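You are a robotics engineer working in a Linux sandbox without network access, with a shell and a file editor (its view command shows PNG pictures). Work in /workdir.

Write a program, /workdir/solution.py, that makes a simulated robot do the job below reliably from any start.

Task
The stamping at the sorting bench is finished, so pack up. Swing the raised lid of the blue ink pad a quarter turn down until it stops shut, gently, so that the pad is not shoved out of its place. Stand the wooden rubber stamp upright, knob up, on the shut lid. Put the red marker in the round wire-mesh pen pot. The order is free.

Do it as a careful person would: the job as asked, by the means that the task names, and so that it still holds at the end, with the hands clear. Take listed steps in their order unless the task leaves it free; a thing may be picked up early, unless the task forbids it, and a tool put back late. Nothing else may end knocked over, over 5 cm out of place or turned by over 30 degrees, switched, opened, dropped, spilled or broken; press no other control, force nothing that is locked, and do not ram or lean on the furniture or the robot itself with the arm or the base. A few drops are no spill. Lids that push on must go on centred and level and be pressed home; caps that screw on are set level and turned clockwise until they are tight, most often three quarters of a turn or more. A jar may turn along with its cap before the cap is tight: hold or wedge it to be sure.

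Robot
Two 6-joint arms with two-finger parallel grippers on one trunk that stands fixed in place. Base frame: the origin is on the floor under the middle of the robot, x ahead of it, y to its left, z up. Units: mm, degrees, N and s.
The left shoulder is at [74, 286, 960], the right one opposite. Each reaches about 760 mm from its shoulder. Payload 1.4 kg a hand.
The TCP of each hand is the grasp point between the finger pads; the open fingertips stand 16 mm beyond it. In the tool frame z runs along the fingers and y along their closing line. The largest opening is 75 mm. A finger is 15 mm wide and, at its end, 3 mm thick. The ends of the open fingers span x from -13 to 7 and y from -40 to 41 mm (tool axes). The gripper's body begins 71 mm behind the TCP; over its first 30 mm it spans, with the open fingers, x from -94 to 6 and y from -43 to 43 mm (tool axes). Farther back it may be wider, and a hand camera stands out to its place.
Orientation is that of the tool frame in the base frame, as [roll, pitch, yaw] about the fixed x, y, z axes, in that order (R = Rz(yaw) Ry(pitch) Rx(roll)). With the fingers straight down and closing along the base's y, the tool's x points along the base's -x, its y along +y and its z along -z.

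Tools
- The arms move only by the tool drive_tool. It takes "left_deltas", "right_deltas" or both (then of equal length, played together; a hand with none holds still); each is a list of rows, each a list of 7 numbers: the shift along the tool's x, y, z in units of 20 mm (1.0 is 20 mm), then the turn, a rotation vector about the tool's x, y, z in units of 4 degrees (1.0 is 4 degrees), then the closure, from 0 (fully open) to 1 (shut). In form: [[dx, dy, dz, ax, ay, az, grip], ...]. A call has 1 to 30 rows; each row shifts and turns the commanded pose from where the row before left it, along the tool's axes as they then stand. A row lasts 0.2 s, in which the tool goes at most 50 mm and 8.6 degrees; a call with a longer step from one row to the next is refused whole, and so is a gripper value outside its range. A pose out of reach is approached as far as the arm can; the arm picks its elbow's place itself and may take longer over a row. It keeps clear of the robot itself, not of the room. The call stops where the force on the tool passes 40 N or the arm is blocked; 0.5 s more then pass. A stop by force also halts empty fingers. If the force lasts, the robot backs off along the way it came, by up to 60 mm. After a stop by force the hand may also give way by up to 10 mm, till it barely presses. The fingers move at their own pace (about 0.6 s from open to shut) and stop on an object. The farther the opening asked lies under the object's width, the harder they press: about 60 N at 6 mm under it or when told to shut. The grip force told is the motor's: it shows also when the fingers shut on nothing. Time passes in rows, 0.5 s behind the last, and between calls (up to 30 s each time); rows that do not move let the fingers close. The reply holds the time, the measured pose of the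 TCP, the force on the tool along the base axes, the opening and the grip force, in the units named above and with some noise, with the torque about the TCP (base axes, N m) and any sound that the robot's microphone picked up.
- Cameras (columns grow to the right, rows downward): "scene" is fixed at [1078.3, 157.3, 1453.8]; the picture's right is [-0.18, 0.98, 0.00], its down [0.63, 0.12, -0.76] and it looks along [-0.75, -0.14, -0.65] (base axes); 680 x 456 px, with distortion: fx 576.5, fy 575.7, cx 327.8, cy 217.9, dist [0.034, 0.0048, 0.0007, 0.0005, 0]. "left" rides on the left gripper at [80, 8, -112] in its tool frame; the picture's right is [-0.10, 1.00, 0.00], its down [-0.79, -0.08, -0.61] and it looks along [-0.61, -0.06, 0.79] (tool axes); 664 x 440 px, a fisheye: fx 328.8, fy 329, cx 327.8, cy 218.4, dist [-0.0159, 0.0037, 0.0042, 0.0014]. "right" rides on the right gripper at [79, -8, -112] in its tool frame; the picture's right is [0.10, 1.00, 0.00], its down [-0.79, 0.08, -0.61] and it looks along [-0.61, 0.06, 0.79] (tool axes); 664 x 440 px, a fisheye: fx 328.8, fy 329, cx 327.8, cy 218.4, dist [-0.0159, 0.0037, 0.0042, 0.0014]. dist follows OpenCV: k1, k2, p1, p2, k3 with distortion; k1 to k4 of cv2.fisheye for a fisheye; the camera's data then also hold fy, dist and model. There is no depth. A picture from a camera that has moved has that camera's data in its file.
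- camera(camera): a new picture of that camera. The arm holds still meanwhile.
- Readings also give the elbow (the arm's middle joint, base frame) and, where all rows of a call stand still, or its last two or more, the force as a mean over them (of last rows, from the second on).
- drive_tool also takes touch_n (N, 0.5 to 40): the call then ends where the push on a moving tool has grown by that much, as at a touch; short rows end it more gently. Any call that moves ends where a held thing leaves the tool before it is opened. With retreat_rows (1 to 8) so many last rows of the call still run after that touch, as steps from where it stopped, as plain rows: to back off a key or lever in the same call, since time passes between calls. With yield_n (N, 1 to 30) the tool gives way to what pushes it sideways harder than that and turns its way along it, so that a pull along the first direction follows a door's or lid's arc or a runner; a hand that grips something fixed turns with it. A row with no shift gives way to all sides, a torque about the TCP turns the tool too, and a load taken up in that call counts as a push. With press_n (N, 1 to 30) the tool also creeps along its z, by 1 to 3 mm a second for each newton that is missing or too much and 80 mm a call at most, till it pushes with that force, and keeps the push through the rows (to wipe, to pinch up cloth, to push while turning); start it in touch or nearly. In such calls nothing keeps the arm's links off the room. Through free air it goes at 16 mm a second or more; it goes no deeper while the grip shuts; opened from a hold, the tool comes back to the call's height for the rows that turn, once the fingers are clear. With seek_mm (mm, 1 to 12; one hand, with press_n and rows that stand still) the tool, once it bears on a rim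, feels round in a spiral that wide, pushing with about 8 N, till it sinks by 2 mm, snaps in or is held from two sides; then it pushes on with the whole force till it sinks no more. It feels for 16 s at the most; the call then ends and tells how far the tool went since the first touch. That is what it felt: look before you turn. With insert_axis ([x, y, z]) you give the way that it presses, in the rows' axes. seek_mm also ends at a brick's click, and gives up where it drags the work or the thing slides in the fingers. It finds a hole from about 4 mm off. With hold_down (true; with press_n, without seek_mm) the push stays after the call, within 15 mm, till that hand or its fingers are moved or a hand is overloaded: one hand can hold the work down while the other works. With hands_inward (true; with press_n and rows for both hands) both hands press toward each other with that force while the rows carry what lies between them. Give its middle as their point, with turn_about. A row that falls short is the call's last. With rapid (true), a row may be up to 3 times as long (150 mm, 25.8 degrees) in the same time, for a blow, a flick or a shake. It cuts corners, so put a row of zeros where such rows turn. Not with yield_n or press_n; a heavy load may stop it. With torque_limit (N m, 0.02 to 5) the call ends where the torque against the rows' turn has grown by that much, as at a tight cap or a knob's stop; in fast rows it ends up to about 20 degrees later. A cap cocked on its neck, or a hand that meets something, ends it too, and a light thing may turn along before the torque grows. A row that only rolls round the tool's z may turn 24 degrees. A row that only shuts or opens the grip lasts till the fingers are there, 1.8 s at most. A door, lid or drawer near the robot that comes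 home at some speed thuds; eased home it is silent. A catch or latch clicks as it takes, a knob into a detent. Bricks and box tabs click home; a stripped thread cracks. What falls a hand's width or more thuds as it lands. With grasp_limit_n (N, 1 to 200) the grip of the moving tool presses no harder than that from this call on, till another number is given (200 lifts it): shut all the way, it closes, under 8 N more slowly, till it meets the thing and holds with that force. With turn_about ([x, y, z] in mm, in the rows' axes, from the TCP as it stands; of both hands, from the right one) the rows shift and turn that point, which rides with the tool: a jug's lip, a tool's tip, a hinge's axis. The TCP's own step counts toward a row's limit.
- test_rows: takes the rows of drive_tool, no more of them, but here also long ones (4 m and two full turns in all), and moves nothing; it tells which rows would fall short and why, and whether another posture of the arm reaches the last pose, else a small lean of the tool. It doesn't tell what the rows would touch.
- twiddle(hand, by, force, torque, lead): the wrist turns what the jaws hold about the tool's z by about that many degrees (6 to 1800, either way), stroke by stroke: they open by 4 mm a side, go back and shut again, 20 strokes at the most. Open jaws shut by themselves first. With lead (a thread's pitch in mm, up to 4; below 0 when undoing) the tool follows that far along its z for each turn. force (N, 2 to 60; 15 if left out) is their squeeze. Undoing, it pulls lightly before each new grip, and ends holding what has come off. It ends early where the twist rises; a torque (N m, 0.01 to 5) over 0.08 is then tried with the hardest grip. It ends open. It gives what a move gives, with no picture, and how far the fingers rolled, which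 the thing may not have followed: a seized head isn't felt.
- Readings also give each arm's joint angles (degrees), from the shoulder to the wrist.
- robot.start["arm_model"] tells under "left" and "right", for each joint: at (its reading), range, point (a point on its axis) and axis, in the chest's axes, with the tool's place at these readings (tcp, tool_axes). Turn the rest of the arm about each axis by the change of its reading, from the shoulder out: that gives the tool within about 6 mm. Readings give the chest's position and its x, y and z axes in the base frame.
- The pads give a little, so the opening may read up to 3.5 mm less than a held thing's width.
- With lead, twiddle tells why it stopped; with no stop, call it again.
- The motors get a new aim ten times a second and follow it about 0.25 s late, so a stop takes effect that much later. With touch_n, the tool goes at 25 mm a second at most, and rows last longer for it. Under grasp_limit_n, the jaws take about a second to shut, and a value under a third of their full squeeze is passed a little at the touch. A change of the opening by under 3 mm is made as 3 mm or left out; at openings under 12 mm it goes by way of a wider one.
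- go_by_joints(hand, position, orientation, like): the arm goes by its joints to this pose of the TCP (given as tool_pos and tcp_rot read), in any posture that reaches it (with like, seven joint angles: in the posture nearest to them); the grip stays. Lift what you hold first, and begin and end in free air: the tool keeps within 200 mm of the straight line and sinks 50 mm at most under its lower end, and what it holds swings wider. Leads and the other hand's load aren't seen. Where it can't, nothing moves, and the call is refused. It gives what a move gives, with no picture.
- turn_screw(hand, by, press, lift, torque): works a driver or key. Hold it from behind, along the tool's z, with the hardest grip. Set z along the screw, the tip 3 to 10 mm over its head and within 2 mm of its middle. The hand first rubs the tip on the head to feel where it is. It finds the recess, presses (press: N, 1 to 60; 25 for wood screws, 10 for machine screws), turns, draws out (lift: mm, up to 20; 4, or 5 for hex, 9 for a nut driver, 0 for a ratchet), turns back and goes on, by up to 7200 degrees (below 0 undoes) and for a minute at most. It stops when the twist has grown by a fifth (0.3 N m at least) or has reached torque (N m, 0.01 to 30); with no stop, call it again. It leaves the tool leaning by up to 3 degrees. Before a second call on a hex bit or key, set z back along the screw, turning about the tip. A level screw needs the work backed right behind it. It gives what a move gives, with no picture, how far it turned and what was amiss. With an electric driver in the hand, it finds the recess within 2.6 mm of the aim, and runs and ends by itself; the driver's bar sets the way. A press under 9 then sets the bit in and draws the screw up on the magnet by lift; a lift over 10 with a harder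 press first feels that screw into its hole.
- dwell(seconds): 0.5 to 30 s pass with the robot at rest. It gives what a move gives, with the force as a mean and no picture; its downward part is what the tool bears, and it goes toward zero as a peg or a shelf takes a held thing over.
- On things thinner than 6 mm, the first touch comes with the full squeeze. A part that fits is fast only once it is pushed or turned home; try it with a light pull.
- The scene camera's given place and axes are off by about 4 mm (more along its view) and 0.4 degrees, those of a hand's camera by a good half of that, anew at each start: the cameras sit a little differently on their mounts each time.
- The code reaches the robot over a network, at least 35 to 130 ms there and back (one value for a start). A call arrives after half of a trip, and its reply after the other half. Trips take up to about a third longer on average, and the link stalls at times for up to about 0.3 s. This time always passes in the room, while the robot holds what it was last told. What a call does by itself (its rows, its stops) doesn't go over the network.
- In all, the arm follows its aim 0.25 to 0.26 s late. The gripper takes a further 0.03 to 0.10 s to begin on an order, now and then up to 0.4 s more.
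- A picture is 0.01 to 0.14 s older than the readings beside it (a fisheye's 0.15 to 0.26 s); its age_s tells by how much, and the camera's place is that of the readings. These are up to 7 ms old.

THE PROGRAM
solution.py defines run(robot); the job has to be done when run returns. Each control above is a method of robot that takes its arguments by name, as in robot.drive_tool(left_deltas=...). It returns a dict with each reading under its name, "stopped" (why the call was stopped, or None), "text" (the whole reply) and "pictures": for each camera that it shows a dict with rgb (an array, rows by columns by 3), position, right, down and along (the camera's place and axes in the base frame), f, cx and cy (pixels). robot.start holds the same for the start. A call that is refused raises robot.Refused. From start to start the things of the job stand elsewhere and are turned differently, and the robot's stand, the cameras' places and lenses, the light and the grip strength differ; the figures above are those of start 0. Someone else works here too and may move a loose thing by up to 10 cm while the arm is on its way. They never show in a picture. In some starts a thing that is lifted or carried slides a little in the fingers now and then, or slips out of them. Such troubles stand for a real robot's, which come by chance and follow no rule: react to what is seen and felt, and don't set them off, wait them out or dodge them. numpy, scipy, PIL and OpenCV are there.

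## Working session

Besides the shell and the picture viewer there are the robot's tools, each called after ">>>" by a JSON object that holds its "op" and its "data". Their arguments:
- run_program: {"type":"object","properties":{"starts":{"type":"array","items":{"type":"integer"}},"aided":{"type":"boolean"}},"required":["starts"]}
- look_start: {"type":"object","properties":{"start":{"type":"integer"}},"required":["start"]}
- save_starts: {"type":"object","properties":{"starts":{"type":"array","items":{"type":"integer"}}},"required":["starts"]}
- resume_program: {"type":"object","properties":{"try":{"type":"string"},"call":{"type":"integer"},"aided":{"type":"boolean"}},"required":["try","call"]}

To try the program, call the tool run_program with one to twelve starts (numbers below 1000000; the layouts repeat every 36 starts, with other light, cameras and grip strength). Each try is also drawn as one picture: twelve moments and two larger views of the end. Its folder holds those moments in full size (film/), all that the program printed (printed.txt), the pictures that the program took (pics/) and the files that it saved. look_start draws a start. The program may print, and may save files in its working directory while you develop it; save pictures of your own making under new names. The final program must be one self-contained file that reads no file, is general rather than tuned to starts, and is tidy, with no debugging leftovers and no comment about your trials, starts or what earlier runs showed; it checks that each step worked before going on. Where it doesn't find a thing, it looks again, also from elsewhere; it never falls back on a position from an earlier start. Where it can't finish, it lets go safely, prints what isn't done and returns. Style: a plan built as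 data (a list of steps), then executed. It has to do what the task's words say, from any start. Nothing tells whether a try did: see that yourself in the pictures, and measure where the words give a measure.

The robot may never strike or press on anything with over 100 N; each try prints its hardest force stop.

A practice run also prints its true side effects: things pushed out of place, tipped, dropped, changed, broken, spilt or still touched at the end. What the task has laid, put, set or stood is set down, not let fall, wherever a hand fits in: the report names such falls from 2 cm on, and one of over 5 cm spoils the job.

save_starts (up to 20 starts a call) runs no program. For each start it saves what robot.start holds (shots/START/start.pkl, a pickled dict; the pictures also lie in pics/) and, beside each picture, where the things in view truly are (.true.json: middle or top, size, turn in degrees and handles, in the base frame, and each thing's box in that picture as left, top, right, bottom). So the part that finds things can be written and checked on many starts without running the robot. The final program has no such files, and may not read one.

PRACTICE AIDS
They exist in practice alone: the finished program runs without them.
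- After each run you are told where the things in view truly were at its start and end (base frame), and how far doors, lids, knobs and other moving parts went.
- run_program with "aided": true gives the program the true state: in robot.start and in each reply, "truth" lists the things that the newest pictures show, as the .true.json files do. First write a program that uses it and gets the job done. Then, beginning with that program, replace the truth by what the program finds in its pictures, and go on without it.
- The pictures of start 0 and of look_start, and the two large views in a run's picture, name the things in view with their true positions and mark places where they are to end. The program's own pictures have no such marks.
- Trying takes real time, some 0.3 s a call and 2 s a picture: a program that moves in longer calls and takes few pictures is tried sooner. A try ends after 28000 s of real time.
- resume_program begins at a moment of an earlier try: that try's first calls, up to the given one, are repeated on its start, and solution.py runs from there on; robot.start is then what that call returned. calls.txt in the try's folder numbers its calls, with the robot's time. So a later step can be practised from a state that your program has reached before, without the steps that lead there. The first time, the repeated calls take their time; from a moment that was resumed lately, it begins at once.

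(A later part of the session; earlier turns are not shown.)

View /workdir/v/s.png

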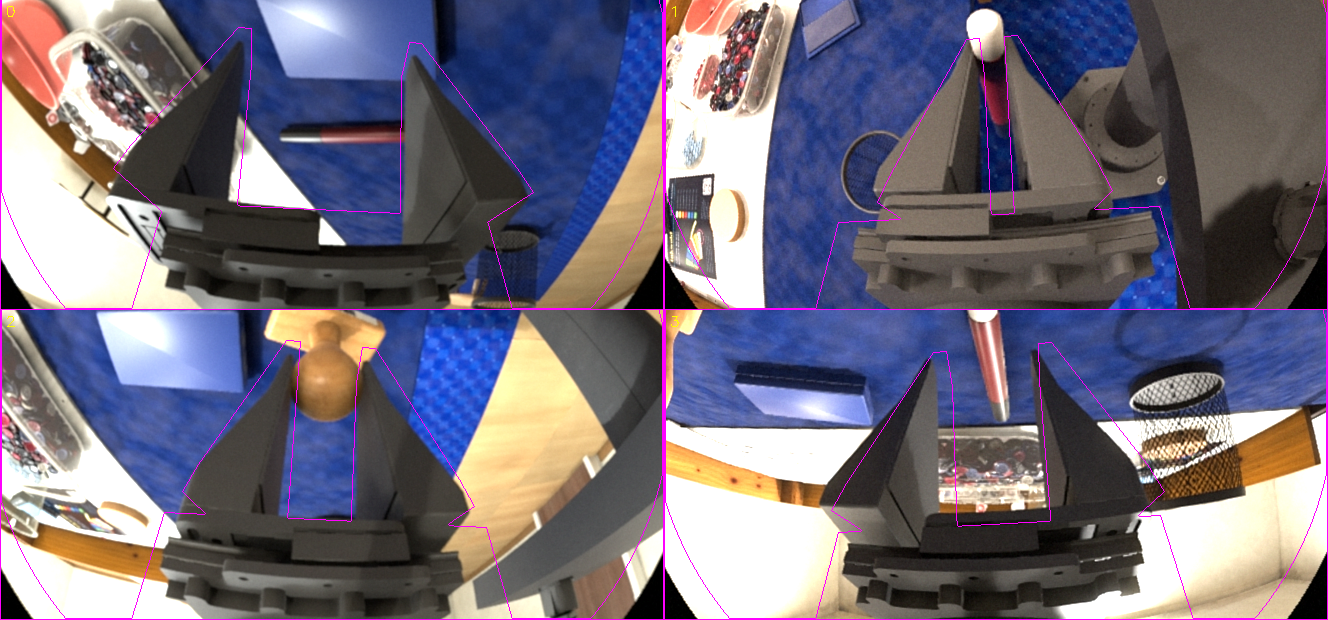

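```bash
cd /workdir && ls -la . src && wc -l src/*.py && cat build.sh mk.sh && cat src/a_head.py src/b_shapes.py
```

```text
.:
total 220
drwxr-xr-x  9 agent agent  4096 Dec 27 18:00 .
drwxr-xr-x 22 root  root   4096 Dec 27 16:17 ..
-rwxr-xr-x  1 agent agent    59 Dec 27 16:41 build.sh
-rw-r--r--  1 agent agent  1556 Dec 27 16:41 dev.py
-rw-r--r--  1 agent agent  3912 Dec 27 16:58 devlog.py
-rw-r--r--  1 agent agent   838 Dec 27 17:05 exp1.py
-rw-r--r--  1 agent agent  1830 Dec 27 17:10 exp2.py
-rw-r--r--  1 agent agent  2090 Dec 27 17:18 exp3.py
-rw-r--r--  1 agent agent  2171 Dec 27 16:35 kin0.py
-rw-r--r--  1 agent agent 50633 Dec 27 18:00 lib.py
-rwxr-xr-x  1 agent agent   130 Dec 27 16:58 mk.sh
drwxr-xr-x  2 agent agent  4096 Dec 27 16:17 pics
drwxr-xr-x 24 agent agent  4096 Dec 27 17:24 runs
-rw-r--r--  1 agent agent   714 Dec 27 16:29 sheet.py
drwxr-xr-x 38 agent agent  4096 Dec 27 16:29 shots
-rw-r--r--  1 agent agent  2785 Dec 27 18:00 show.py
-rw-r--r--  1 agent agent 52689 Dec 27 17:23 solution.py
drwxr-xr-x  2 agent agent  4096 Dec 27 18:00 src
drwxr-xr-x  2 agent agent  4096 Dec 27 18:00 src_v1
drwxr-xr-x  3 agent agent  4096 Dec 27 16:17 start0
-rw-r--r--  1 agent agent   626 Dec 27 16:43 t2.py
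-rw-r--r--  1 agent agent  3201 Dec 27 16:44 t3.py
-rw-r--r--  1 agent agent  1639 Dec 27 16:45 t4.py
-rw-r--r--  1 agent agent   664 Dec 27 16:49 t5.py
-rw-r--r--  1 agent agent  1057 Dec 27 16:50 t6.py
-rw-r--r--  1 agent agent   535 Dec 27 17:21 t7.py
-rw-r--r--  1 agent agent  1065 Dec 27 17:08 t_ease.py
-rw-r--r--  1 agent agent   568 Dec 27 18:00 t_fing.py
-rw-r--r--  1 agent agent  1596 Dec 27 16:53 t_plan.py
-rw-r--r--  1 agent agent   820 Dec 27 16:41 t_scene.py
drwxr-xr-x  2 agent agent  4096 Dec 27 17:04 v

src:
total 72
drwxr-xr-x 2 agent agent  4096 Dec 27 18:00 .
drwxr-xr-x 9 agent agent  4096 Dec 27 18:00 ..
-rw-r--r-- 1 agent agent  3267 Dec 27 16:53 a_head.py
-rw-r--r-- 1 agent agent  8356 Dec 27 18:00 b_shapes.py
-rw-r--r-- 1 agent agent 12382 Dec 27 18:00 c_view.py
-rw-r--r-- 1 agent agent  9850 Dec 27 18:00 d_arm.py
-rw-r--r-- 1 agent agent  9544 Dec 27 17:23 e_plan.py
-rw-r--r-- 1 agent agent  7234 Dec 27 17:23 f_job.py
   92 src/a_head.py
  174 src/b_shapes.py
  237 src/c_view.py
  183 src/d_arm.py
  180 src/e_plan.py
  172 src/f_job.py
 1038 total
#!/bin/bash
cd /workdir; cat src/[a-z]_*.py > ${1:-lib.py}
#!/bin/bash
cd /workdir; ./build.sh; (cat lib.py; echo "CHEAT=${1:-0}"; cat devlog.py) > solution.py; python -c "import solution"
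"""Pack up the stamping bench: shut the ink pad, stand the stamp on it, put the marker in the pen pot.

Units are mm and degrees, in the robot's base frame unless a name says otherwise.
"""
from collections import namedtuple
from dataclasses import dataclass, field, replace
from itertools import product

import cv2
import numpy as np
from scipy.spatial.transform import Rotation

BENCH_Z = 720.0
X, Y, Z = np.eye(3)


# ---------------------------------------------------------------- geometry

def unit(v):
    v = np.asarray(v, float)
    return v / np.maximum(np.linalg.norm(v, axis=-1, keepdims=True), 1e-9)


def turn(axis, degrees):
    """Rotation matrix (or a stack of them, for an array of angles) about an axis."""
    x, y, z = unit(axis)
    cross, angle = np.array([[0, -z, y], [z, 0, -x], [-y, x, 0]]), np.radians(degrees)[..., None, None]
    return np.eye(3) + np.sin(angle) * cross + (1 - np.cos(angle)) * (cross @ cross)


def turn_vector(matrix):
    return Rotation.from_matrix(matrix).as_rotvec(degrees=True)


def turn_onto(a, b):
    """The least rotation that takes direction a to direction b."""
    return Rotation.align_vectors([b], [a])[0].as_matrix()


def ramp(value, low, high):
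    return np.clip((value - low) / (high - low), 0, 1)


def spaced(low, high, step):
    """Middles of the equal pieces, about a step long, of an interval."""
    count = max(1, round((high - low) / step))
    return low + (np.arange(count) + 0.5) * (high - low) / count


class Pose:
    """A place and a rotation matrix whose columns are the local axes; or arrays of both."""

    def __init__(self, at, axes=np.eye(3)):
        at, axes = np.asarray(at, float), np.asarray(axes, float)
        shape = np.broadcast_shapes(at.shape[:-1], axes.shape[:-2])
        self.at, self.axes = np.broadcast_to(at, (*shape, 3)), np.broadcast_to(axes, (*shape, 3, 3))

    @staticmethod
    def stack(poses):
        return Pose(np.stack([pose.at for pose in poses]), np.stack([pose.axes for pose in poses]))

    def __getitem__(self, index):
        return Pose(self.at[index], self.axes[index])

    def __matmul__(self, other):
        return Pose((self.axes @ other.at[..., None])[..., 0] + self.at, self.axes @ other.axes)

    def outer(self, points):
        """Local points (one, or a list) in the outer frame."""
        points = np.asarray(points, float)
        return points @ np.swapaxes(self.axes, -1, -2) + (self.at if points.ndim == 1 else self.at[..., None, :])

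    def inner(self, points):
        """Outer points in the frame of a single pose."""
        return (np.asarray(points, float) - self.at) @ self.axes

    def inverse(self):
        return Pose(-(self.at[..., None, :] @ self.axes)[..., 0, :], np.swapaxes(self.axes, -1, -2))

    def shifted(self, by):
        return Pose(self.at + by, self.axes)

    def backed(self, distance):
        return self.shifted(-distance * self.axes[..., 2])

    def toward(self, other, shares):
        """Poses so many shares of the straight way to another."""
        turns = Rotation.from_rotvec(np.outer(shares, turn_vector(other.axes @ self.axes.T)), degrees=True)
        return Pose(self.at + np.outer(shares, other.at - self.at), turns.as_matrix() @ self.axes)


ORIGIN = Pose(np.zeros(3))


# ---------------------------------------------------------------- what the things look like

EDGE_BINS = 12
WOOD, RED, WHITE, GREY, TIN, CLOTH = range(EDGE_BINS, EDGE_BINS + 6)

# Outline points with their tangents, and points that should show a colour, in the thing's own frame.
Template = namedtuple("Template", "points tangents spots colours")


class Box:
    def __init__(self, low, high, pose=ORIGIN):
        self.low, self.high, self.pose = np.array(low, float), np.array(high, float), pose

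    def outline(self, eye, step):
        points, tangents = [], []
        for axis, corner in product(range(3), product(*zip(self.low, self.high))):
            if corner[axis] == self.low[axis] and self.high[axis] - self.low[axis] > 10:
                line = np.outer(spaced(0, self.high[axis] - self.low[axis], step), np.eye(3)[axis]) + corner
                points.append(self.pose.outer(line))
                tangents.append(np.tile(self.pose.axes[:, axis], (len(line), 1)))
        return np.vstack(points), np.vstack(tangents)

    def covers(self, eye, points, beyond):
        """Whether the sight line to each point (with beyond: also past it) runs through the box."""
        start = self.pose.inner(eye)
        ray = self.pose.inner(points) - start + 1e-9
        a, b = (self.low + 0.5 - start) / ray, (self.high - 0.5 - start) / ray
        enter, leave = np.minimum(a, b).max(1), np.maximum(a, b).min(1)
        return (enter < leave) & (beyond | (enter < 1))

    def distance(self, points):
        local = self.pose.inner(points)
        return np.linalg.norm(local - np.clip(local, self.low, self.high), axis=-1)


class Ball:
    def __init__(self, middle, radius):
        self.middle, self.radius = np.array(middle, float), radius

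    def outline(self, eye, step):
        sight = unit(self.middle - eye)
        spokes = turn(sight, spaced(0, 360, np.degrees(step / self.radius))) @ unit(np.cross(sight, [0.6, 0.7, 0.1]))
        return self.middle + self.radius * spokes, np.cross(sight, spokes)

    def covers(self, eye, points, beyond):
        ray = unit(points - eye)
        depth = ray @ (self.middle - eye)
        near = np.linalg.norm(eye + depth[:, None] * ray - self.middle, axis=1) < self.radius - 0.5
        return near & (beyond | (depth < np.linalg.norm(points - eye, axis=1)))

    def distance(self, points):
        return np.linalg.norm(points - self.middle, axis=-1) - self.radius


class Post:
    """An upright cylinder."""

    def __init__(self, foot, radius, height):
        self.foot, self.radius, self.height = np.array(foot, float), radius, height

    def distance(self, points):
        x, y, z = np.moveaxis(points - self.foot, -1, 0)
        return np.hypot(np.maximum(np.hypot(x, y) - self.radius, 0), z - np.clip(z, 0, self.height))


def seen_outline(solids, eye, step, silhouette):
    points, tangents = map(np.vstack, zip(*(solid.outline(eye, step) for solid in solids)))
    hidden = np.any([solid.covers(eye, points, silhouette) for solid in solids], axis=0)
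    return points[~hidden], tangents[~hidden]


def ring(radius, height, step):
    spokes = turn(Z, spaced(0, 360, np.degrees(step / radius))) @ X
    return radius * spokes + height * Z, np.cross(Z, spokes)


def painted(*groups):
    spots = np.vstack([np.reshape(points, (-1, 3)) for _, points in groups]).astype(float)
    return spots, np.concatenate([np.full(np.size(points) // 3, colour) for colour, points in groups])


class Pad:
    """The ink pad: origin under its middle, x along the hinge, the hinge at +y."""
    name = "ink pad"
    HALF_LENGTH, HALF_WIDTH, HINGE_Z, TOP = 55.0, 36.0, 8.0, 15.0
    rest, key_spot, key_colour, span = ORIGIN, 8 * Z, TIN, 66.0

    def __init__(self, lid_angle):
        self.lid_angle, self.yaws = lid_angle, np.arange(0, 360 if lid_angle else 180, 7.5)
        a, b = self.HALF_LENGTH, self.HALF_WIDTH
        self.lid = Pose(np.array([0, b, self.HINGE_Z]), turn(X, -lid_angle))
        self.solids = [Box([-a, -b, 0], [a, b, self.TOP])] if not lid_angle else [
            Box([-a, -b, 5], [a, b, 7]),
            Box([5.5 - a, 4.5 - b, 8.8], [a - 5.5, b - 4.5, 10]),
            Box([0.5 - a, 0.5 - 2 * b, 0], [a - 0.5, -1, 7.5], self.lid)]

    def template(self, eye, step):
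        face = np.array(list(product([-38, 0, 38], [-20, 20], [10])))
        lid = self.lid.outer(face - [0, self.HALF_WIDTH, 6])
        around = [*product([-35, 35], [-50, 50], [0]), (-69, 0, 0), (69, 0, 0)]
        return Template(*seen_outline(self.solids, eye, 2 * step, False), *painted((TIN, face), (TIN, lid), (CLOTH, around)))


class Stamp:
    """The stamp: origin under its foot, z up to the knob, x along the block."""
    name = "rubber stamp"
    KNOB, KNOB_RADIUS = 60.5 * Z, 16.3
    key_spot, key_colour, span = 20 * Z, WOOD, 45.0
    solids = [Box([-30, -15, 3], [30, 15, 16]), Ball(KNOB, KNOB_RADIUS), Ball(47 * Z, 11), Ball(36 * Z, 7), Ball(25 * Z, 8)]
    balls = np.array([[0, 0, 60.5, 17], [0, 0, 36, 12], *product([-22, 0, 22], [-7, 7], [10], [10])], float)

    def __init__(self, rest):
        self.rest, self.upright = rest, rest.axes[2, 2] > 0.99
        self.yaws = np.arange(0, 180 if self.upright else 360, 15.0)

    def template(self, eye, step):
        points, tangents = seen_outline(self.solids, eye, step, True)
        middles = np.where(points[:, 2:] > 30, self.KNOB, 12 * Z)
        away = np.cross(tangents, unit(points - eye))
        around = points + 6 * unit(away * np.sum(away * (points - middles), axis=1, keepdims=True))
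        around = around[points[:, 2] < 22]
        wood = [*product([-22, 22], [-8, 8], [16]), *product([-8, 8], [-8, 8], [61]), (0, 0, 40), (0, 0, 20)]
        return Template(points, tangents, *painted((WOOD, wood), (CLOTH, around[::max(1, len(around) // 6)])))


class Marker:
    """The marker: origin at the white end, z along it to the cap's end."""
    name = "red marker"
    LENGTH, RADIUS, BARREL = 164.5, 7.0, (20.0, 118.5)
    rest = Pose(np.array([-LENGTH / 2, 0, RADIUS]), turn(Y, 90))
    key_spot, key_colour, span, yaws = LENGTH / 2 * Z, RED, LENGTH / 2, np.arange(0, 360, 5.0)
    solids = [Post((0, 0, 0), RADIUS + 1, LENGTH)]
    balls = np.array([[0, 0, z, 8] for z in np.linspace(7, LENGTH - 7, 12)])

    def template(self, eye, step):
        side = unit(np.cross(Z, eye))
        front = np.cross(side, Z) * self.RADIUS

        def along(low, high, offsets, gap):
            return np.array([z * Z + offset * side for z in spaced(low, high, gap) for offset in offsets])

        sides = along(2, self.LENGTH - 2, (-self.RADIUS, self.RADIUS), 3 * step)
        bands = [z * Z + front + offset * side for z in self.BARREL for offset in (-2, 2)]
        ends = [z * Z + front * np.sign((eye[2] - z) * (1 if z else -1)) * -0.8 for z in (0, self.LENGTH)]
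        tangents = [Z] * len(sides) + [side] * (len(bands) + len(ends))
        return Template(np.vstack([sides, bands, ends]), np.array(tangents), *painted(
            (WHITE, along(2, 14, (-2, 2), 6) + front), (RED, along(*self.BARREL, (-4, 4), 17) + 0.8 * front),
            (GREY, along(122, self.LENGTH, (-3, 3), 14) + 0.9 * front), (CLOTH, along(0, self.LENGTH, (-14, 14), 55))))


class Pot:
    """The pen pot: origin under its middle."""
    name = "pen pot"
    RADIUS, HEIGHT = 40.0, 98.0
    rest, key_spot, key_colour, span, yaws = ORIGIN, 2 * Z, GREY, RADIUS, np.zeros(1)

    def __init__(self, *contents):
        self.solids = [Post((0, 0, 0), self.RADIUS + 1, self.HEIGHT), *contents]

    def template(self, eye, step):
        rim, rim_tangents = ring(self.RADIUS - 1.5, self.HEIGHT - 2, 2 * step)
        across = 2.4 * unit(np.cross(rim_tangents, rim - eye))
        foot, foot_tangents = ring(self.RADIUS, 1.5, step)
        foot[foot @ eye < self.RADIUS ** 2, 2] = 8
        return Template(np.vstack([rim + across, rim - across, foot]), np.vstack([rim_tangents, rim_tangents, foot_tangents]),
                        *painted((GREY, rim[::max(1, len(rim) // 10)]), (GREY, ring(30, 2, 20)[0]), (CLOTH, ring(52, 0, 32)[0])))


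OPEN_PAD, SHUT_PAD, MARKER = Pad(85.0), Pad(0.0), Marker()
POT, FULL_POT = Pot(), Pot(Post(Pot.HEIGHT * Z, 68, 70))
STAMP, STAMP_ON_LID = Stamp(ORIGIN), Stamp(Pose(Pad.TOP * Z))
STAMP_ON_SIDE, STAMP_ON_END = Stamp(Pose([0, 20, 16], turn(X, 90))), Stamp(Pose([-20, 0, 35], turn(Y, 108.5)))
```

```bash
cd /workdir && cat src/c_view.py src/d_arm.py
```

```text
# ---------------------------------------------------------------- finding things in a picture

class Sighting(namedtuple("Sighting", "shape pose score tilt sag")):
    """Where a thing was seen and how well, and how much the hand that saw it was tilted and too low."""

    @property
    def place(self):
        return self.pose.outer(self.shape.key_spot)

    def offset(self, other):
        """How far apart two sightings are; a turn counts as far as it moves the thing's ends."""
        yaw, period = turn_vector(self.pose.axes @ other.pose.axes.T)[2], 360 if self.shape.yaws[-1] > 180 else 180
        turned = abs((yaw + period / 2) % period - period / 2) * (len(self.shape.yaws) > 1)
        return np.linalg.norm(self.place - other.place) + np.radians(turned) * self.shape.span


def camera_pose(picture):
    axes = np.column_stack([picture["right"], picture["down"], picture["along"]])
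    return Pose(picture["position"], Rotation.from_matrix(axes).as_matrix())


def colour_maps(rgb):
    r, g, b = cv2.split(cv2.GaussianBlur(rgb, (0, 0), 0.8))
    warm, light = (r - b) / (r + b + 10), (r + g + b) / 3
    redness = (r - g) / (r + g + 10)
    return [ramp(warm, 0.05, 0.15) * ramp(redness, -0.03, 0.01) * ramp(redness, 0.36, 0.26) * ramp(g - b, 0, 6),
            ramp(redness, 0.08, 0.2) * ramp(warm, 0.03, 0.14) * ramp((g - b) / (r + 10), 0.2, 0.1),
            ramp(light, 60, 110) * ramp(abs(warm), 0.25, 0.15),
            ramp(abs(warm), 0.26, 0.14) * ramp(light, 150, 115) * ramp(redness, 0.2, 0.1),
            ramp(-warm, -0.1, 0.03),
            ramp(-warm, 0.04, 0.14)]


def edge_maps(rgb, cloth):
    """For each direction, how much each pixel lies on a straight edge, measured against the cloth's own mottle."""
    smooth = cv2.GaussianBlur(np.sqrt(rgb + 10), (0, 0), 0.7)
    gx, gy = cv2.Scharr(smooth, -1, 1, 0), cv2.Scharr(smooth, -1, 0, 1)
    mottle = np.vstack([gx[cloth], gy[cloth]]) if cloth.sum() > 2000 else gx.reshape(-1, 3)
    size = np.linalg.norm(mottle, axis=1)
    mottle = mottle[size <= np.percentile(size, 85)]
    spread = mottle.T @ mottle / len(mottle)
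    whiten = np.linalg.inv(np.linalg.cholesky(spread + (0.03 * np.trace(spread) + 1e-6) * np.eye(3))).astype(np.float32)
    gx, gy = gx @ whiten.T, gy @ whiten.T
    v, u = np.mgrid[-6:7, -6:7]
    maps = []
    for angle in np.arange(EDGE_BINS) * np.pi / EDGE_BINS:
        c, s = float(np.cos(angle)), float(np.sin(angle))
        line = np.exp(-(u * c + v * s) ** 2 / 18 - (v * c - u * s) ** 2 / 0.4).astype(np.float32)
        line /= line.sum()
        across = np.square(cv2.filter2D(gy * c - gx * s, -1, line)) @ np.ones(3, np.float32)
        along = cv2.filter2D(np.square(gx * c + gy * s) @ np.ones(3, np.float32), -1, line)
        maps.append(across / (cv2.dilate(across, np.ones((3, 3))) + 2 * along + 6))
    return maps


class Lens:
    """A camera at a pose, and the parts of its picture in which it can't see the bench."""

    def __init__(self, picture, camera):
        self.picture, self.camera = picture, camera
        self.blind = np.ones(picture["rgb"].shape[:2], bool)
        self.blind[2:-2, 2:-2] = False
        if picture["model"] == "fisheye":
            v, u = np.indices(self.blind.shape)
            self.blind |= np.hypot(u - picture["cx"], v - picture["cy"]) > 1.04 * picture["f"]

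    def project(self, points):
        p = self.picture
        x, y, z = np.moveaxis(self.camera.inner(points).astype(np.float32), -1, 0)
        k = [float(value) for value in p["dist"]]
        if p["model"] == "fisheye":
            radius = np.sqrt(x * x + y * y) + 1e-6
            angle = np.arctan2(radius, z)
            s = angle * angle
            scale = angle * (1 + s * (k[0] + s * (k[1] + s * (k[2] + s * k[3])))) / radius
            x, y = x * scale, y * scale
        else:
            z = np.maximum(z, 1)
            x, y = np.clip(x / z, -2, 2), np.clip(y / z, -2, 2)
            s = x * x + y * y
            scale = 1 + s * (k[0] + s * (k[1] + s * k[4]))
            x, y = (x * scale + 2 * k[2] * x * y + k[3] * (s + 2 * x * x),
                    y * scale + 2 * k[3] * x * y + k[2] * (s + 2 * y * y))
        return p["cx"] + p["f"] * x, p["cy"] + p["fy"] * y

    def pixels(self, points):
        u, v = self.project(points)
        height, width = self.blind.shape
        return np.clip(v + 0.5, 0, height - 1).astype(int), np.clip(u + 0.5, 0, width - 1).astype(int)

    def pixels_per_mm(self, point):
        return self.picture["f"] / np.linalg.norm(point - self.camera.at)

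    def sees(self, points):
        return ~self.blind[self.pixels(points)]

    def hull_mask(self, points):
        corners = cv2.convexHull(np.column_stack(self.project(points)).astype(np.int32))
        return cv2.fillConvexPoly(np.zeros(self.blind.shape, np.uint8), corners, 1) > 0

    def hide_hulls(self, hulls):
        for points in hulls:
            self.blind |= self.hull_mask(points)

    def hide_balls(self, balls):
        mask = np.zeros(self.blind.shape, np.uint8)
        for ball, u, v in zip(balls, *self.project(balls[:, :3])):
            if self.camera.inner(ball[:3])[2] > ball[3]:
                cv2.circle(mask, (int(u), int(v)), int(ball[3] * self.pixels_per_mm(ball[:3])), 1, -1)
        self.blind |= mask > 0


class View(Lens):
    """A picture with the evidence for edges and colours in it; tcp is where the hand is that took it."""
    UNSEEN = np.array([0.2] * EDGE_BINS + [0.8] * 6)

    def __init__(self, picture, camera, tcp=None):
        super().__init__(picture, camera)
        self.tcp = tcp
        rgb = np.asarray(picture["rgb"], np.float32)
        colours = colour_maps(rgb)
        self.maps = np.stack(edge_maps(rgb, colours[-1] > 0.9) + colours)

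    def evidence(self, reach):
        """The maps with each edge spread over so many pixels to either side, and neutral where the camera is blind."""
        maps, reach = self.maps.copy(), round(reach)
        maps[:, self.blind] = self.UNSEEN[:, None]
        for edges in maps[:EDGE_BINS * (reach > 0)]:
            disc = cv2.getStructuringElement(cv2.MORPH_ELLIPSE, (2 * reach + 1,) * 2)
            edges[:] = cv2.GaussianBlur(cv2.dilate(edges, disc), (0, 0), reach / 2)
        return maps

    def share_seen(self, thing):
        return self.sees(thing.pose.outer(thing.shape.template(thing.pose.inner(self.camera.at), 6).points)).mean()

    def area(self, colour, outline):
        """About how many square millimetres of a colour show within an outline."""
        return self.maps[colour][self.hull_mask(outline) & ~self.blind].sum() / self.pixels_per_mm(outline.mean(0)) ** 2

    def scorer(self, shape, pose, step, maps):
        """A function that rates poses near this one: the mean edge evidence, scaled down where colours are amiss."""
        template = shape.template(pose.inner(self.camera.at), step)
        u0, v0 = self.project(pose.outer(template.points))
        u1, v1 = self.project(pose.outer(template.points + template.tangents))
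        bins = np.rint(np.arctan2(v1 - v0, u1 - u0) * EDGE_BINS / np.pi).astype(int) % EDGE_BINS
        weights = np.hypot(u1 - u0, v1 - v0)
        points, layers = np.vstack([template.points, template.spots]), np.concatenate([bins, template.colours])

        def rate(poses):
            values = maps[(layers, *self.pixels(poses.outer(points)))]
            return values[:, :len(bins)] @ weights / weights.sum() * values[:, len(bins):].mean(1) ** 2

        return rate

    def candidates(self, shape, middle, radius, count):
        """The best few distinct (x, y, yaw) on a coarse grid, for the thing at rest."""
        line = np.arange(-radius, radius + 1, 5.0)
        spots = np.stack(np.meshgrid(middle[0] + line, middle[1] + line, [BENCH_Z]), -1).reshape(-1, 3)
        key = self.pixels(spots + shape.rest.outer(shape.key_spot))
        coloured = cv2.dilate(self.maps[shape.key_colour] * ~self.blind, np.ones((5, 5)))[key] > 0.5
        distances = np.hypot(*(spots - middle)[:, :2].T)
        spots = spots[(coloured | (distances < 20)) & (distances <= radius) & within_reach(spots)]
        if not len(spots):
            return []
        scale = self.pixels_per_mm(np.median(spots, axis=0))
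        maps = self.evidence(3 * scale)
        tiles = np.floor(spots[:, :2] * scale / (0.25 * self.picture["f"])) @ [1, 1000]
        scores = np.zeros((len(spots), len(shape.yaws)))
        for tile, (i, yaw) in product(np.unique(tiles), enumerate(shape.yaws)):
            poses = Pose(spots[tiles == tile], turn(Z, yaw)) @ shape.rest
            scores[tiles == tile, i] = self.scorer(shape, Pose(poses.at.mean(0), poses.axes[0]), 12, maps)(poses)
        best = []
        while len(best) < count and scores.max() > 0.05:
            i, j = np.unravel_index(scores.argmax(), scores.shape)
            best.append((*spots[i, :2], shape.yaws[j]))
            alike = np.cos(np.radians(shape.yaws - shape.yaws[j])) > 0.9
            scores[np.ix_(np.linalg.norm(spots - spots[i], axis=1) < 11, alike)] = 0
        return best

    def fit(self, shape, poses_of, spread, doubt, reaches):
        """Climb to the best parameters by the cross-entropy method; doubt is each one's prior deviation."""
        random = np.random.default_rng(0)
        mean, root = np.zeros(len(spread)), np.diag(spread)
        for maps in reaches:
            rate = self.scorer(shape, poses_of(mean[None])[0], 3.5, maps)
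            for _ in range(6):
                tries = mean + random.normal(size=(90, len(mean))) @ root
                elite = tries[np.argsort(rate(poses_of(tries)) - 0.006 * np.square(tries / doubt).sum(1))[-14:]]
                root = np.linalg.cholesky(0.5 * root.T @ root + 0.5 * (elite - mean).T @ (elite - mean) / len(elite)).T
                mean = elite.mean(0)
        return mean, float(rate(poses_of(mean[None]))[0])

    def refine(self, shape, x, y, yaw, reaches):
        """Fit the thing at rest. A hand's camera is not quite where it is read, so its tilt and height are fitted too."""
        eye, pivot = self.camera.at, shape.rest.outer(shape.key_spot)[2] * Z
        tcp, loose = (eye, 0.05) if self.tcp is None else (self.tcp, 1.0)

        def frames(p):
            tilt = Rotation.from_rotvec(p[:, 3:5] @ [X, Y], degrees=True).as_matrix()
            up, sight = tilt[:, :, 2], np.array([x, y, BENCH_Z]) + pivot + p[:, :2] @ [X, Y] - eye
            depth = (up @ (tcp - eye) - (tcp[2] - BENCH_Z - pivot[2] - p[:, 5])) / np.sum(up * sight, axis=1)
            return tilt, Pose(eye + depth[:, None] * sight - tilt @ pivot, tilt @ turn(Z, yaw + p[:, 2])) @ shape.rest

        best, score = self.fit(shape, lambda p: frames(p)[1], [3, 3, 4, 2 * loose, 2 * loose, 3 * loose],
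                               [99, 99, 99, 3 * loose, 3 * loose, 5 * loose], reaches)
        tilt, pose = (item[0] for item in frames(best[None]))
        return Sighting(shape, Pose(tcp + (pose.at - tcp) @ tilt - best[5] * Z, tilt.T @ pose.axes), score, tilt.T, best[5])

    def find(self, shape, middle=(400, 0, 0), radius=750, count=8):
        """Sightings of the thing within a radius of a place, the best first."""
        candidates = self.candidates(shape, np.array(middle, float), radius, count)
        if not candidates:
            return []
        scale = self.pixels_per_mm(np.array([*candidates[0][:2], BENCH_Z]))
        reaches = [self.evidence(mm * scale) for mm in (2.5, 1.0, 0)]
        return sorted((self.refine(shape, *candidate, reaches) for candidate in candidates), key=lambda found: -found.score)

    def find_held(self, shape, hand, held):
        """The pose in the hand of a thing that may have slid or swung between the fingers, and how well it fits."""
        reaches = [self.evidence(reach) for reach in (9, 3, 0)]
        for maps in reaches:
            maps[CLOTH] = 1

        def slid(p):
            return Pose(p[:, :3], Rotation.from_rotvec(p[:, 3:], degrees=True).as_matrix()) @ held

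        fits = [self.fit(shape, lambda p: hand @ slid(p), np.array([3, 2, 2, 1, 3, 2]) * boldness, [9, 5, 5, 4, 12, 6], reaches)
                for boldness in (1, 2, 4)]
        best, score = max(fits, key=lambda fit: fit[1])
        return slid(best[None])[0], score


def within_reach(points):
    sideways = abs(points[..., 1]) - 300
    return (np.hypot(points[..., 0] - 60, sideways) < 760) & (points[..., 0] > -50)


# ---------------------------------------------------------------- the arms

OPEN = 75.0
FINGERTIP = np.array([[7, 0, 16], [-8, 0, 16]], float)
# Balls (x, y, z, radius) in the tool frame. A finger's y counts from its inner face; its first few are its tip.
FINGER_BALLS = np.array([[2, 2, 11, 5], [-4, 2, 10, 5], [-3, 3, 0, 9], [-8, 4, -15, 14], [-7, 8, -34, 15], [-28, 6, -36, 13],
                         [-8, 11, -57, 17], [-36, 10, -56, 15], [-60, 9, -58, 14], [-83, 9, -60, 13]], float)
TIP_BALLS = 4
HAND_BALLS = np.array([*product([-18, -44, -70], [-24, 24], [-86], [24]), [-44, 0, -120, 32], [-44, 0, -166, 34],
                       [10, 0, -123, 10], [35, 0, -123, 10], [60, 0, -123, 12], [89, 0, -123, 24]], float)
FINGER_HULL = np.array([[9, -1, 18], [9, 5, 18], [-10, -1, 16], [8, 23, -55], [8, 25, -65], [8, -1, -65], [-60, -1, -65]], float)
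PALM_HULL = np.array(list(product([2, -94], [-46, 0, 46], [-69, -101])), float)
TRUNK = [Box([-70, -430, 803], [168, 430, 872]), Post((0, 0, 0), 75, 810), Post((0, 0, 860), 40, 700),
         Post((60, 300, 860), 48, 130), Post((60, -300, 860), 48, 130)]


class Setback(Exception):
    """A step didn't go as planned; it may be tried again."""


def hand_axes(heading, pitch, roll=0.0):
    """Fingers down, leaning by pitch toward the heading; with no roll they close along a level line."""
    return turn(Z, heading) @ turn(Y, -np.asarray(pitch, float)) @ np.diag([-1.0, 1, -1]) @ turn(Z, roll)


def both_fingers(points, opening):
    mirrored = [points.copy(), points.copy()]
    for copy, side in zip(mirrored, (1, -1)):
        copy[:, 1] = side * (copy[:, 1] + opening / 2)
    return mirrored


def hand_hulls(opening):
    return [*both_fingers(FINGER_HULL, opening), PALM_HULL]


def carried(poses, balls):
    middles = poses.outer(balls[:, :3])
    return np.concatenate([middles, np.broadcast_to(balls[:, 3:], (*middles.shape[:-1], 1))], axis=-1)


class Linkage:
    """An arm's kinematics: a yaw, three parallel pitch joints, then the wrist's yaw and roll."""
    JOINTS = [0, 1, 3, 4, 5, 6]
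    SQUARE = np.array([0, 0, 90, 0, 90, 0.0])

    def __init__(self, start, side):
        model = start["arm_model"][side]
        chest = Pose(start["chest position"], np.transpose(start["chest axes"]))
        self.zero, self.range = np.array(model["at"])[self.JOINTS], np.array(model["range"])[self.JOINTS]
        self.points = chest.outer(np.array(model["point"])[self.JOINTS])
        self.axes = np.array(model["axis"])[self.JOINTS] @ chest.axes.T
        self.tool = chest @ Pose(model["tcp"], Rotation.from_matrix(np.transpose(model["tool_axes"])).as_matrix())
        self.tool, self.points, self.axes = self.forward(self.SQUARE)
        self.zero = self.SQUARE
        self.wrist = np.array([*self.points[4, :2], self.points[5, 2]])

    def forward(self, angles):
        """The tool's pose, and each joint's point and axis."""
        moved, points, axes = ORIGIN, [], []
        for point, axis, angle in zip(self.points, self.axes, np.moveaxis(angles - self.zero, -1, 0)):
            rotation = turn(axis, angle)
            moved = moved @ Pose(point - rotation @ point, rotation)
            points.append(moved.outer(point))
            axes.append(moved.axes @ axis)
        return moved @ self.tool, np.stack(points, -2), np.stack(axes, -2)

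    def inverse(self, poses):
        """Joint angles for tool poses, and by how many degrees they stay inside their ranges."""
        moved = poses @ self.tool.inverse()
        x, y, z = np.moveaxis(moved.outer(self.wrist) - self.points[0], -1, 0)
        yaw = np.degrees(np.arctan2(y, x))
        m = turn(Z, -yaw) @ moved.axes
        pitch = np.arctan2(-m[..., 2, 0], m[..., 0, 0])
        swing, roll = np.arcsin(np.clip(m[..., 1, 0], -1, 1)), np.arctan2(-m[..., 1, 2], m[..., 1, 1])
        shoulder, upper, fore, hand = np.diff([*self.points[:4], self.wrist], axis=0) @ [1, 0, 1j]
        span = np.hypot(x, y) + 1j * z - shoulder - hand * np.exp(-1j * pitch)
        cosine = (abs(span) ** 2 + abs(upper) ** 2 - abs(fore) ** 2) / (2 * abs(span) * abs(upper))
        elbow = abs(upper) * span / abs(span) * np.exp(1j * np.arccos(np.clip(cosine, -1, 1)))
        first, second = np.angle(upper / elbow), np.angle(fore / (span - elbow))
        turns = np.degrees(np.stack([np.radians(yaw), first, second - first, pitch - second, swing, roll], -1))
        angles = self.zero + turns * np.sign(np.sum(self.axes * [Z, Y, Y, Y, Z, X], axis=1))
        slack = np.minimum(angles - self.range[:, 0], self.range[:, 1] - angles).min(-1)
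        return angles, np.where(abs(cosine) < 1, slack, -90)

    def balls(self, angles, opening):
        """Balls that hold the hand (fingertips first, camera last) and balls that hold the arm behind it."""
        tool, points, axes = self.forward(angles)
        fingers = np.stack(both_fingers(FINGER_BALLS, opening), axis=1).reshape(-1, 4)
        motor = points[..., 4, :] + 25 * axes[..., 4, :] * np.sign(self.axes[4, 2])
        links = [points[..., i, :] * (1 - share) + points[..., i + 1, :] * share for i in (1, 2) for share in (0.2, 0.4, 0.6, 0.8, 1)]
        middles = np.stack([*links, motor], -2)
        return carried(tool, np.vstack([fingers, HAND_BALLS])), np.insert(middles, 3, 42.0, axis=-1)


class Arm:
    """One arm: where it is read to be, where it is told to be, and what it holds."""

    def __init__(self, robot, side):
        self.robot, self.side, self.linkage = robot, side, Linkage(robot.start, side)
        self.base = self.linkage.points[0]
        self.skew, self.opening, self.load = np.eye(3), OPEN, None
        self.read(robot.start)
        self.aim = self.reading
        self.camera = self.reading.inverse() @ camera_pose(robot.start["pictures"][side])

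    def read(self, reply):
        axes = Rotation.from_euler("xyz", reply[f"{self.side}_tcp_rot"], degrees=True).as_matrix()
        self.reading = Pose(reply[f"{self.side}_tool_pos"], axes)
        self.angles = np.array(reply[f"{self.side}_joint angles"])[Linkage.JOINTS]
        self.width = reply[f"{self.side}_gripper_width"]

    @property
    def pose(self):
        """The reading, set right by the tilt that the hand's camera last showed."""
        return Pose(self.reading.at, self.reading.axes @ self.skew)

    def as_read(self, poses):
        return Pose(poses.at, poses.axes @ self.skew.T)

    def drive(self, aims, openings=None):
        """One row for each aim."""
        openings = np.broadcast_to(self.opening if openings is None else openings, len(aims.at))
        for first in range(0, len(openings), 30):
            rows = []
            for i in range(first, min(first + 30, len(openings))):
                step = self.aim.inverse() @ aims[i]
                rows.append(np.hstack([step.at / 20, turn_vector(step.axes) / 4, 1 - openings[i] / OPEN]).tolist())
                self.aim, self.opening = aims[i], float(openings[i])
            reply = self.robot.drive_tool(**{f"{self.side}_deltas": rows})
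            self.read(reply)
            if reply["stopped"] or np.linalg.norm(self.reading.at - self.aim.at) > 45:
                self.aim = self.reading
                raise Setback(f"the {self.side} arm stopped short ({reply['stopped']})")

    def follow(self, path, speed, opening=None):
        """Take the aim along a fine path, at most speed mm a row, easing in and out."""
        steps = path[:-1].inverse() @ path[1:]
        sizes = np.maximum(np.linalg.norm(steps.at, axis=1) / speed, np.linalg.norm(turn_vector(steps.axes), axis=1) / 5)
        clock = np.concatenate([[0], np.cumsum(sizes + 1e-6)])
        count = int(np.ceil(1.3 * clock[-1]))
        time = np.arange(1, count + 1) / count
        marks = np.interp(clock[-1] * (time - 0.3 * np.sin(2 * np.pi * time) / (2 * np.pi)), clock, np.arange(len(clock)))
        before = np.minimum(marks.astype(int), len(sizes) - 1)
        aims = Pose.stack([path[i].toward(path[i + 1], [mark - i])[0] for i, mark in zip(before, marks)])
        self.drive(aims, opening)

    def aim_for(self, poses):
        """The aims that bring the hand to poses near by, given how it trails its aim now."""
        return Pose(poses.at + self.aim.at - self.pose.at, poses.axes @ self.pose.axes.T @ self.aim.axes)

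    def line(self, target, speed=15, opening=None):
        self.follow(Pose.stack([self.aim, self.aim_for(target)]), speed, opening)

    def settle(self, target, within=2.0):
        """Go to a pose near by, and make up for the joints' friction until the reading is there."""
        for _ in range(6):
            self.line(target)
            if np.linalg.norm(self.pose.at - target.at) < within:
                break

    def lower(self, touch, beyond):
        """Go down to where the hand or its load should touch, and on, until the hand stops following its aim.
        Tell how much higher than foreseen that was, and take the pressure off."""
        self.settle(touch.shifted(30 * Z), 4)
        self.line(touch.shifted(12 * Z), 8)
        lag = 0.0
        while self.pose.at[2] > touch.at[2] - beyond:
            height = self.pose.at[2]
            aside = np.clip(0.5 * (touch.at - self.pose.at), -1.5, 1.5) * [1, 1, 0] * (height > touch.at[2] + 4)
            self.line(self.pose.shifted(aside - 3 * Z), 8)
            sunk = height - self.pose.at[2]
            lag = 0.0 if sunk > 2 else lag + 3 - sunk
            if lag > (4.5 if self.pose.at[2] < touch.at[2] + 8 else 9):
                self.line(self.pose.shifted((lag + 2) * Z), 8)
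                return self.pose.at[2] - touch.at[2]
        return -np.inf

    def grip(self, opening, rows=1):
        """Move the fingers over so many rows, and give them time to get there."""
        self.drive(Pose.stack([self.aim] * (rows + 1)), [*np.linspace(self.opening, opening, rows + 1)[1:], opening])
```

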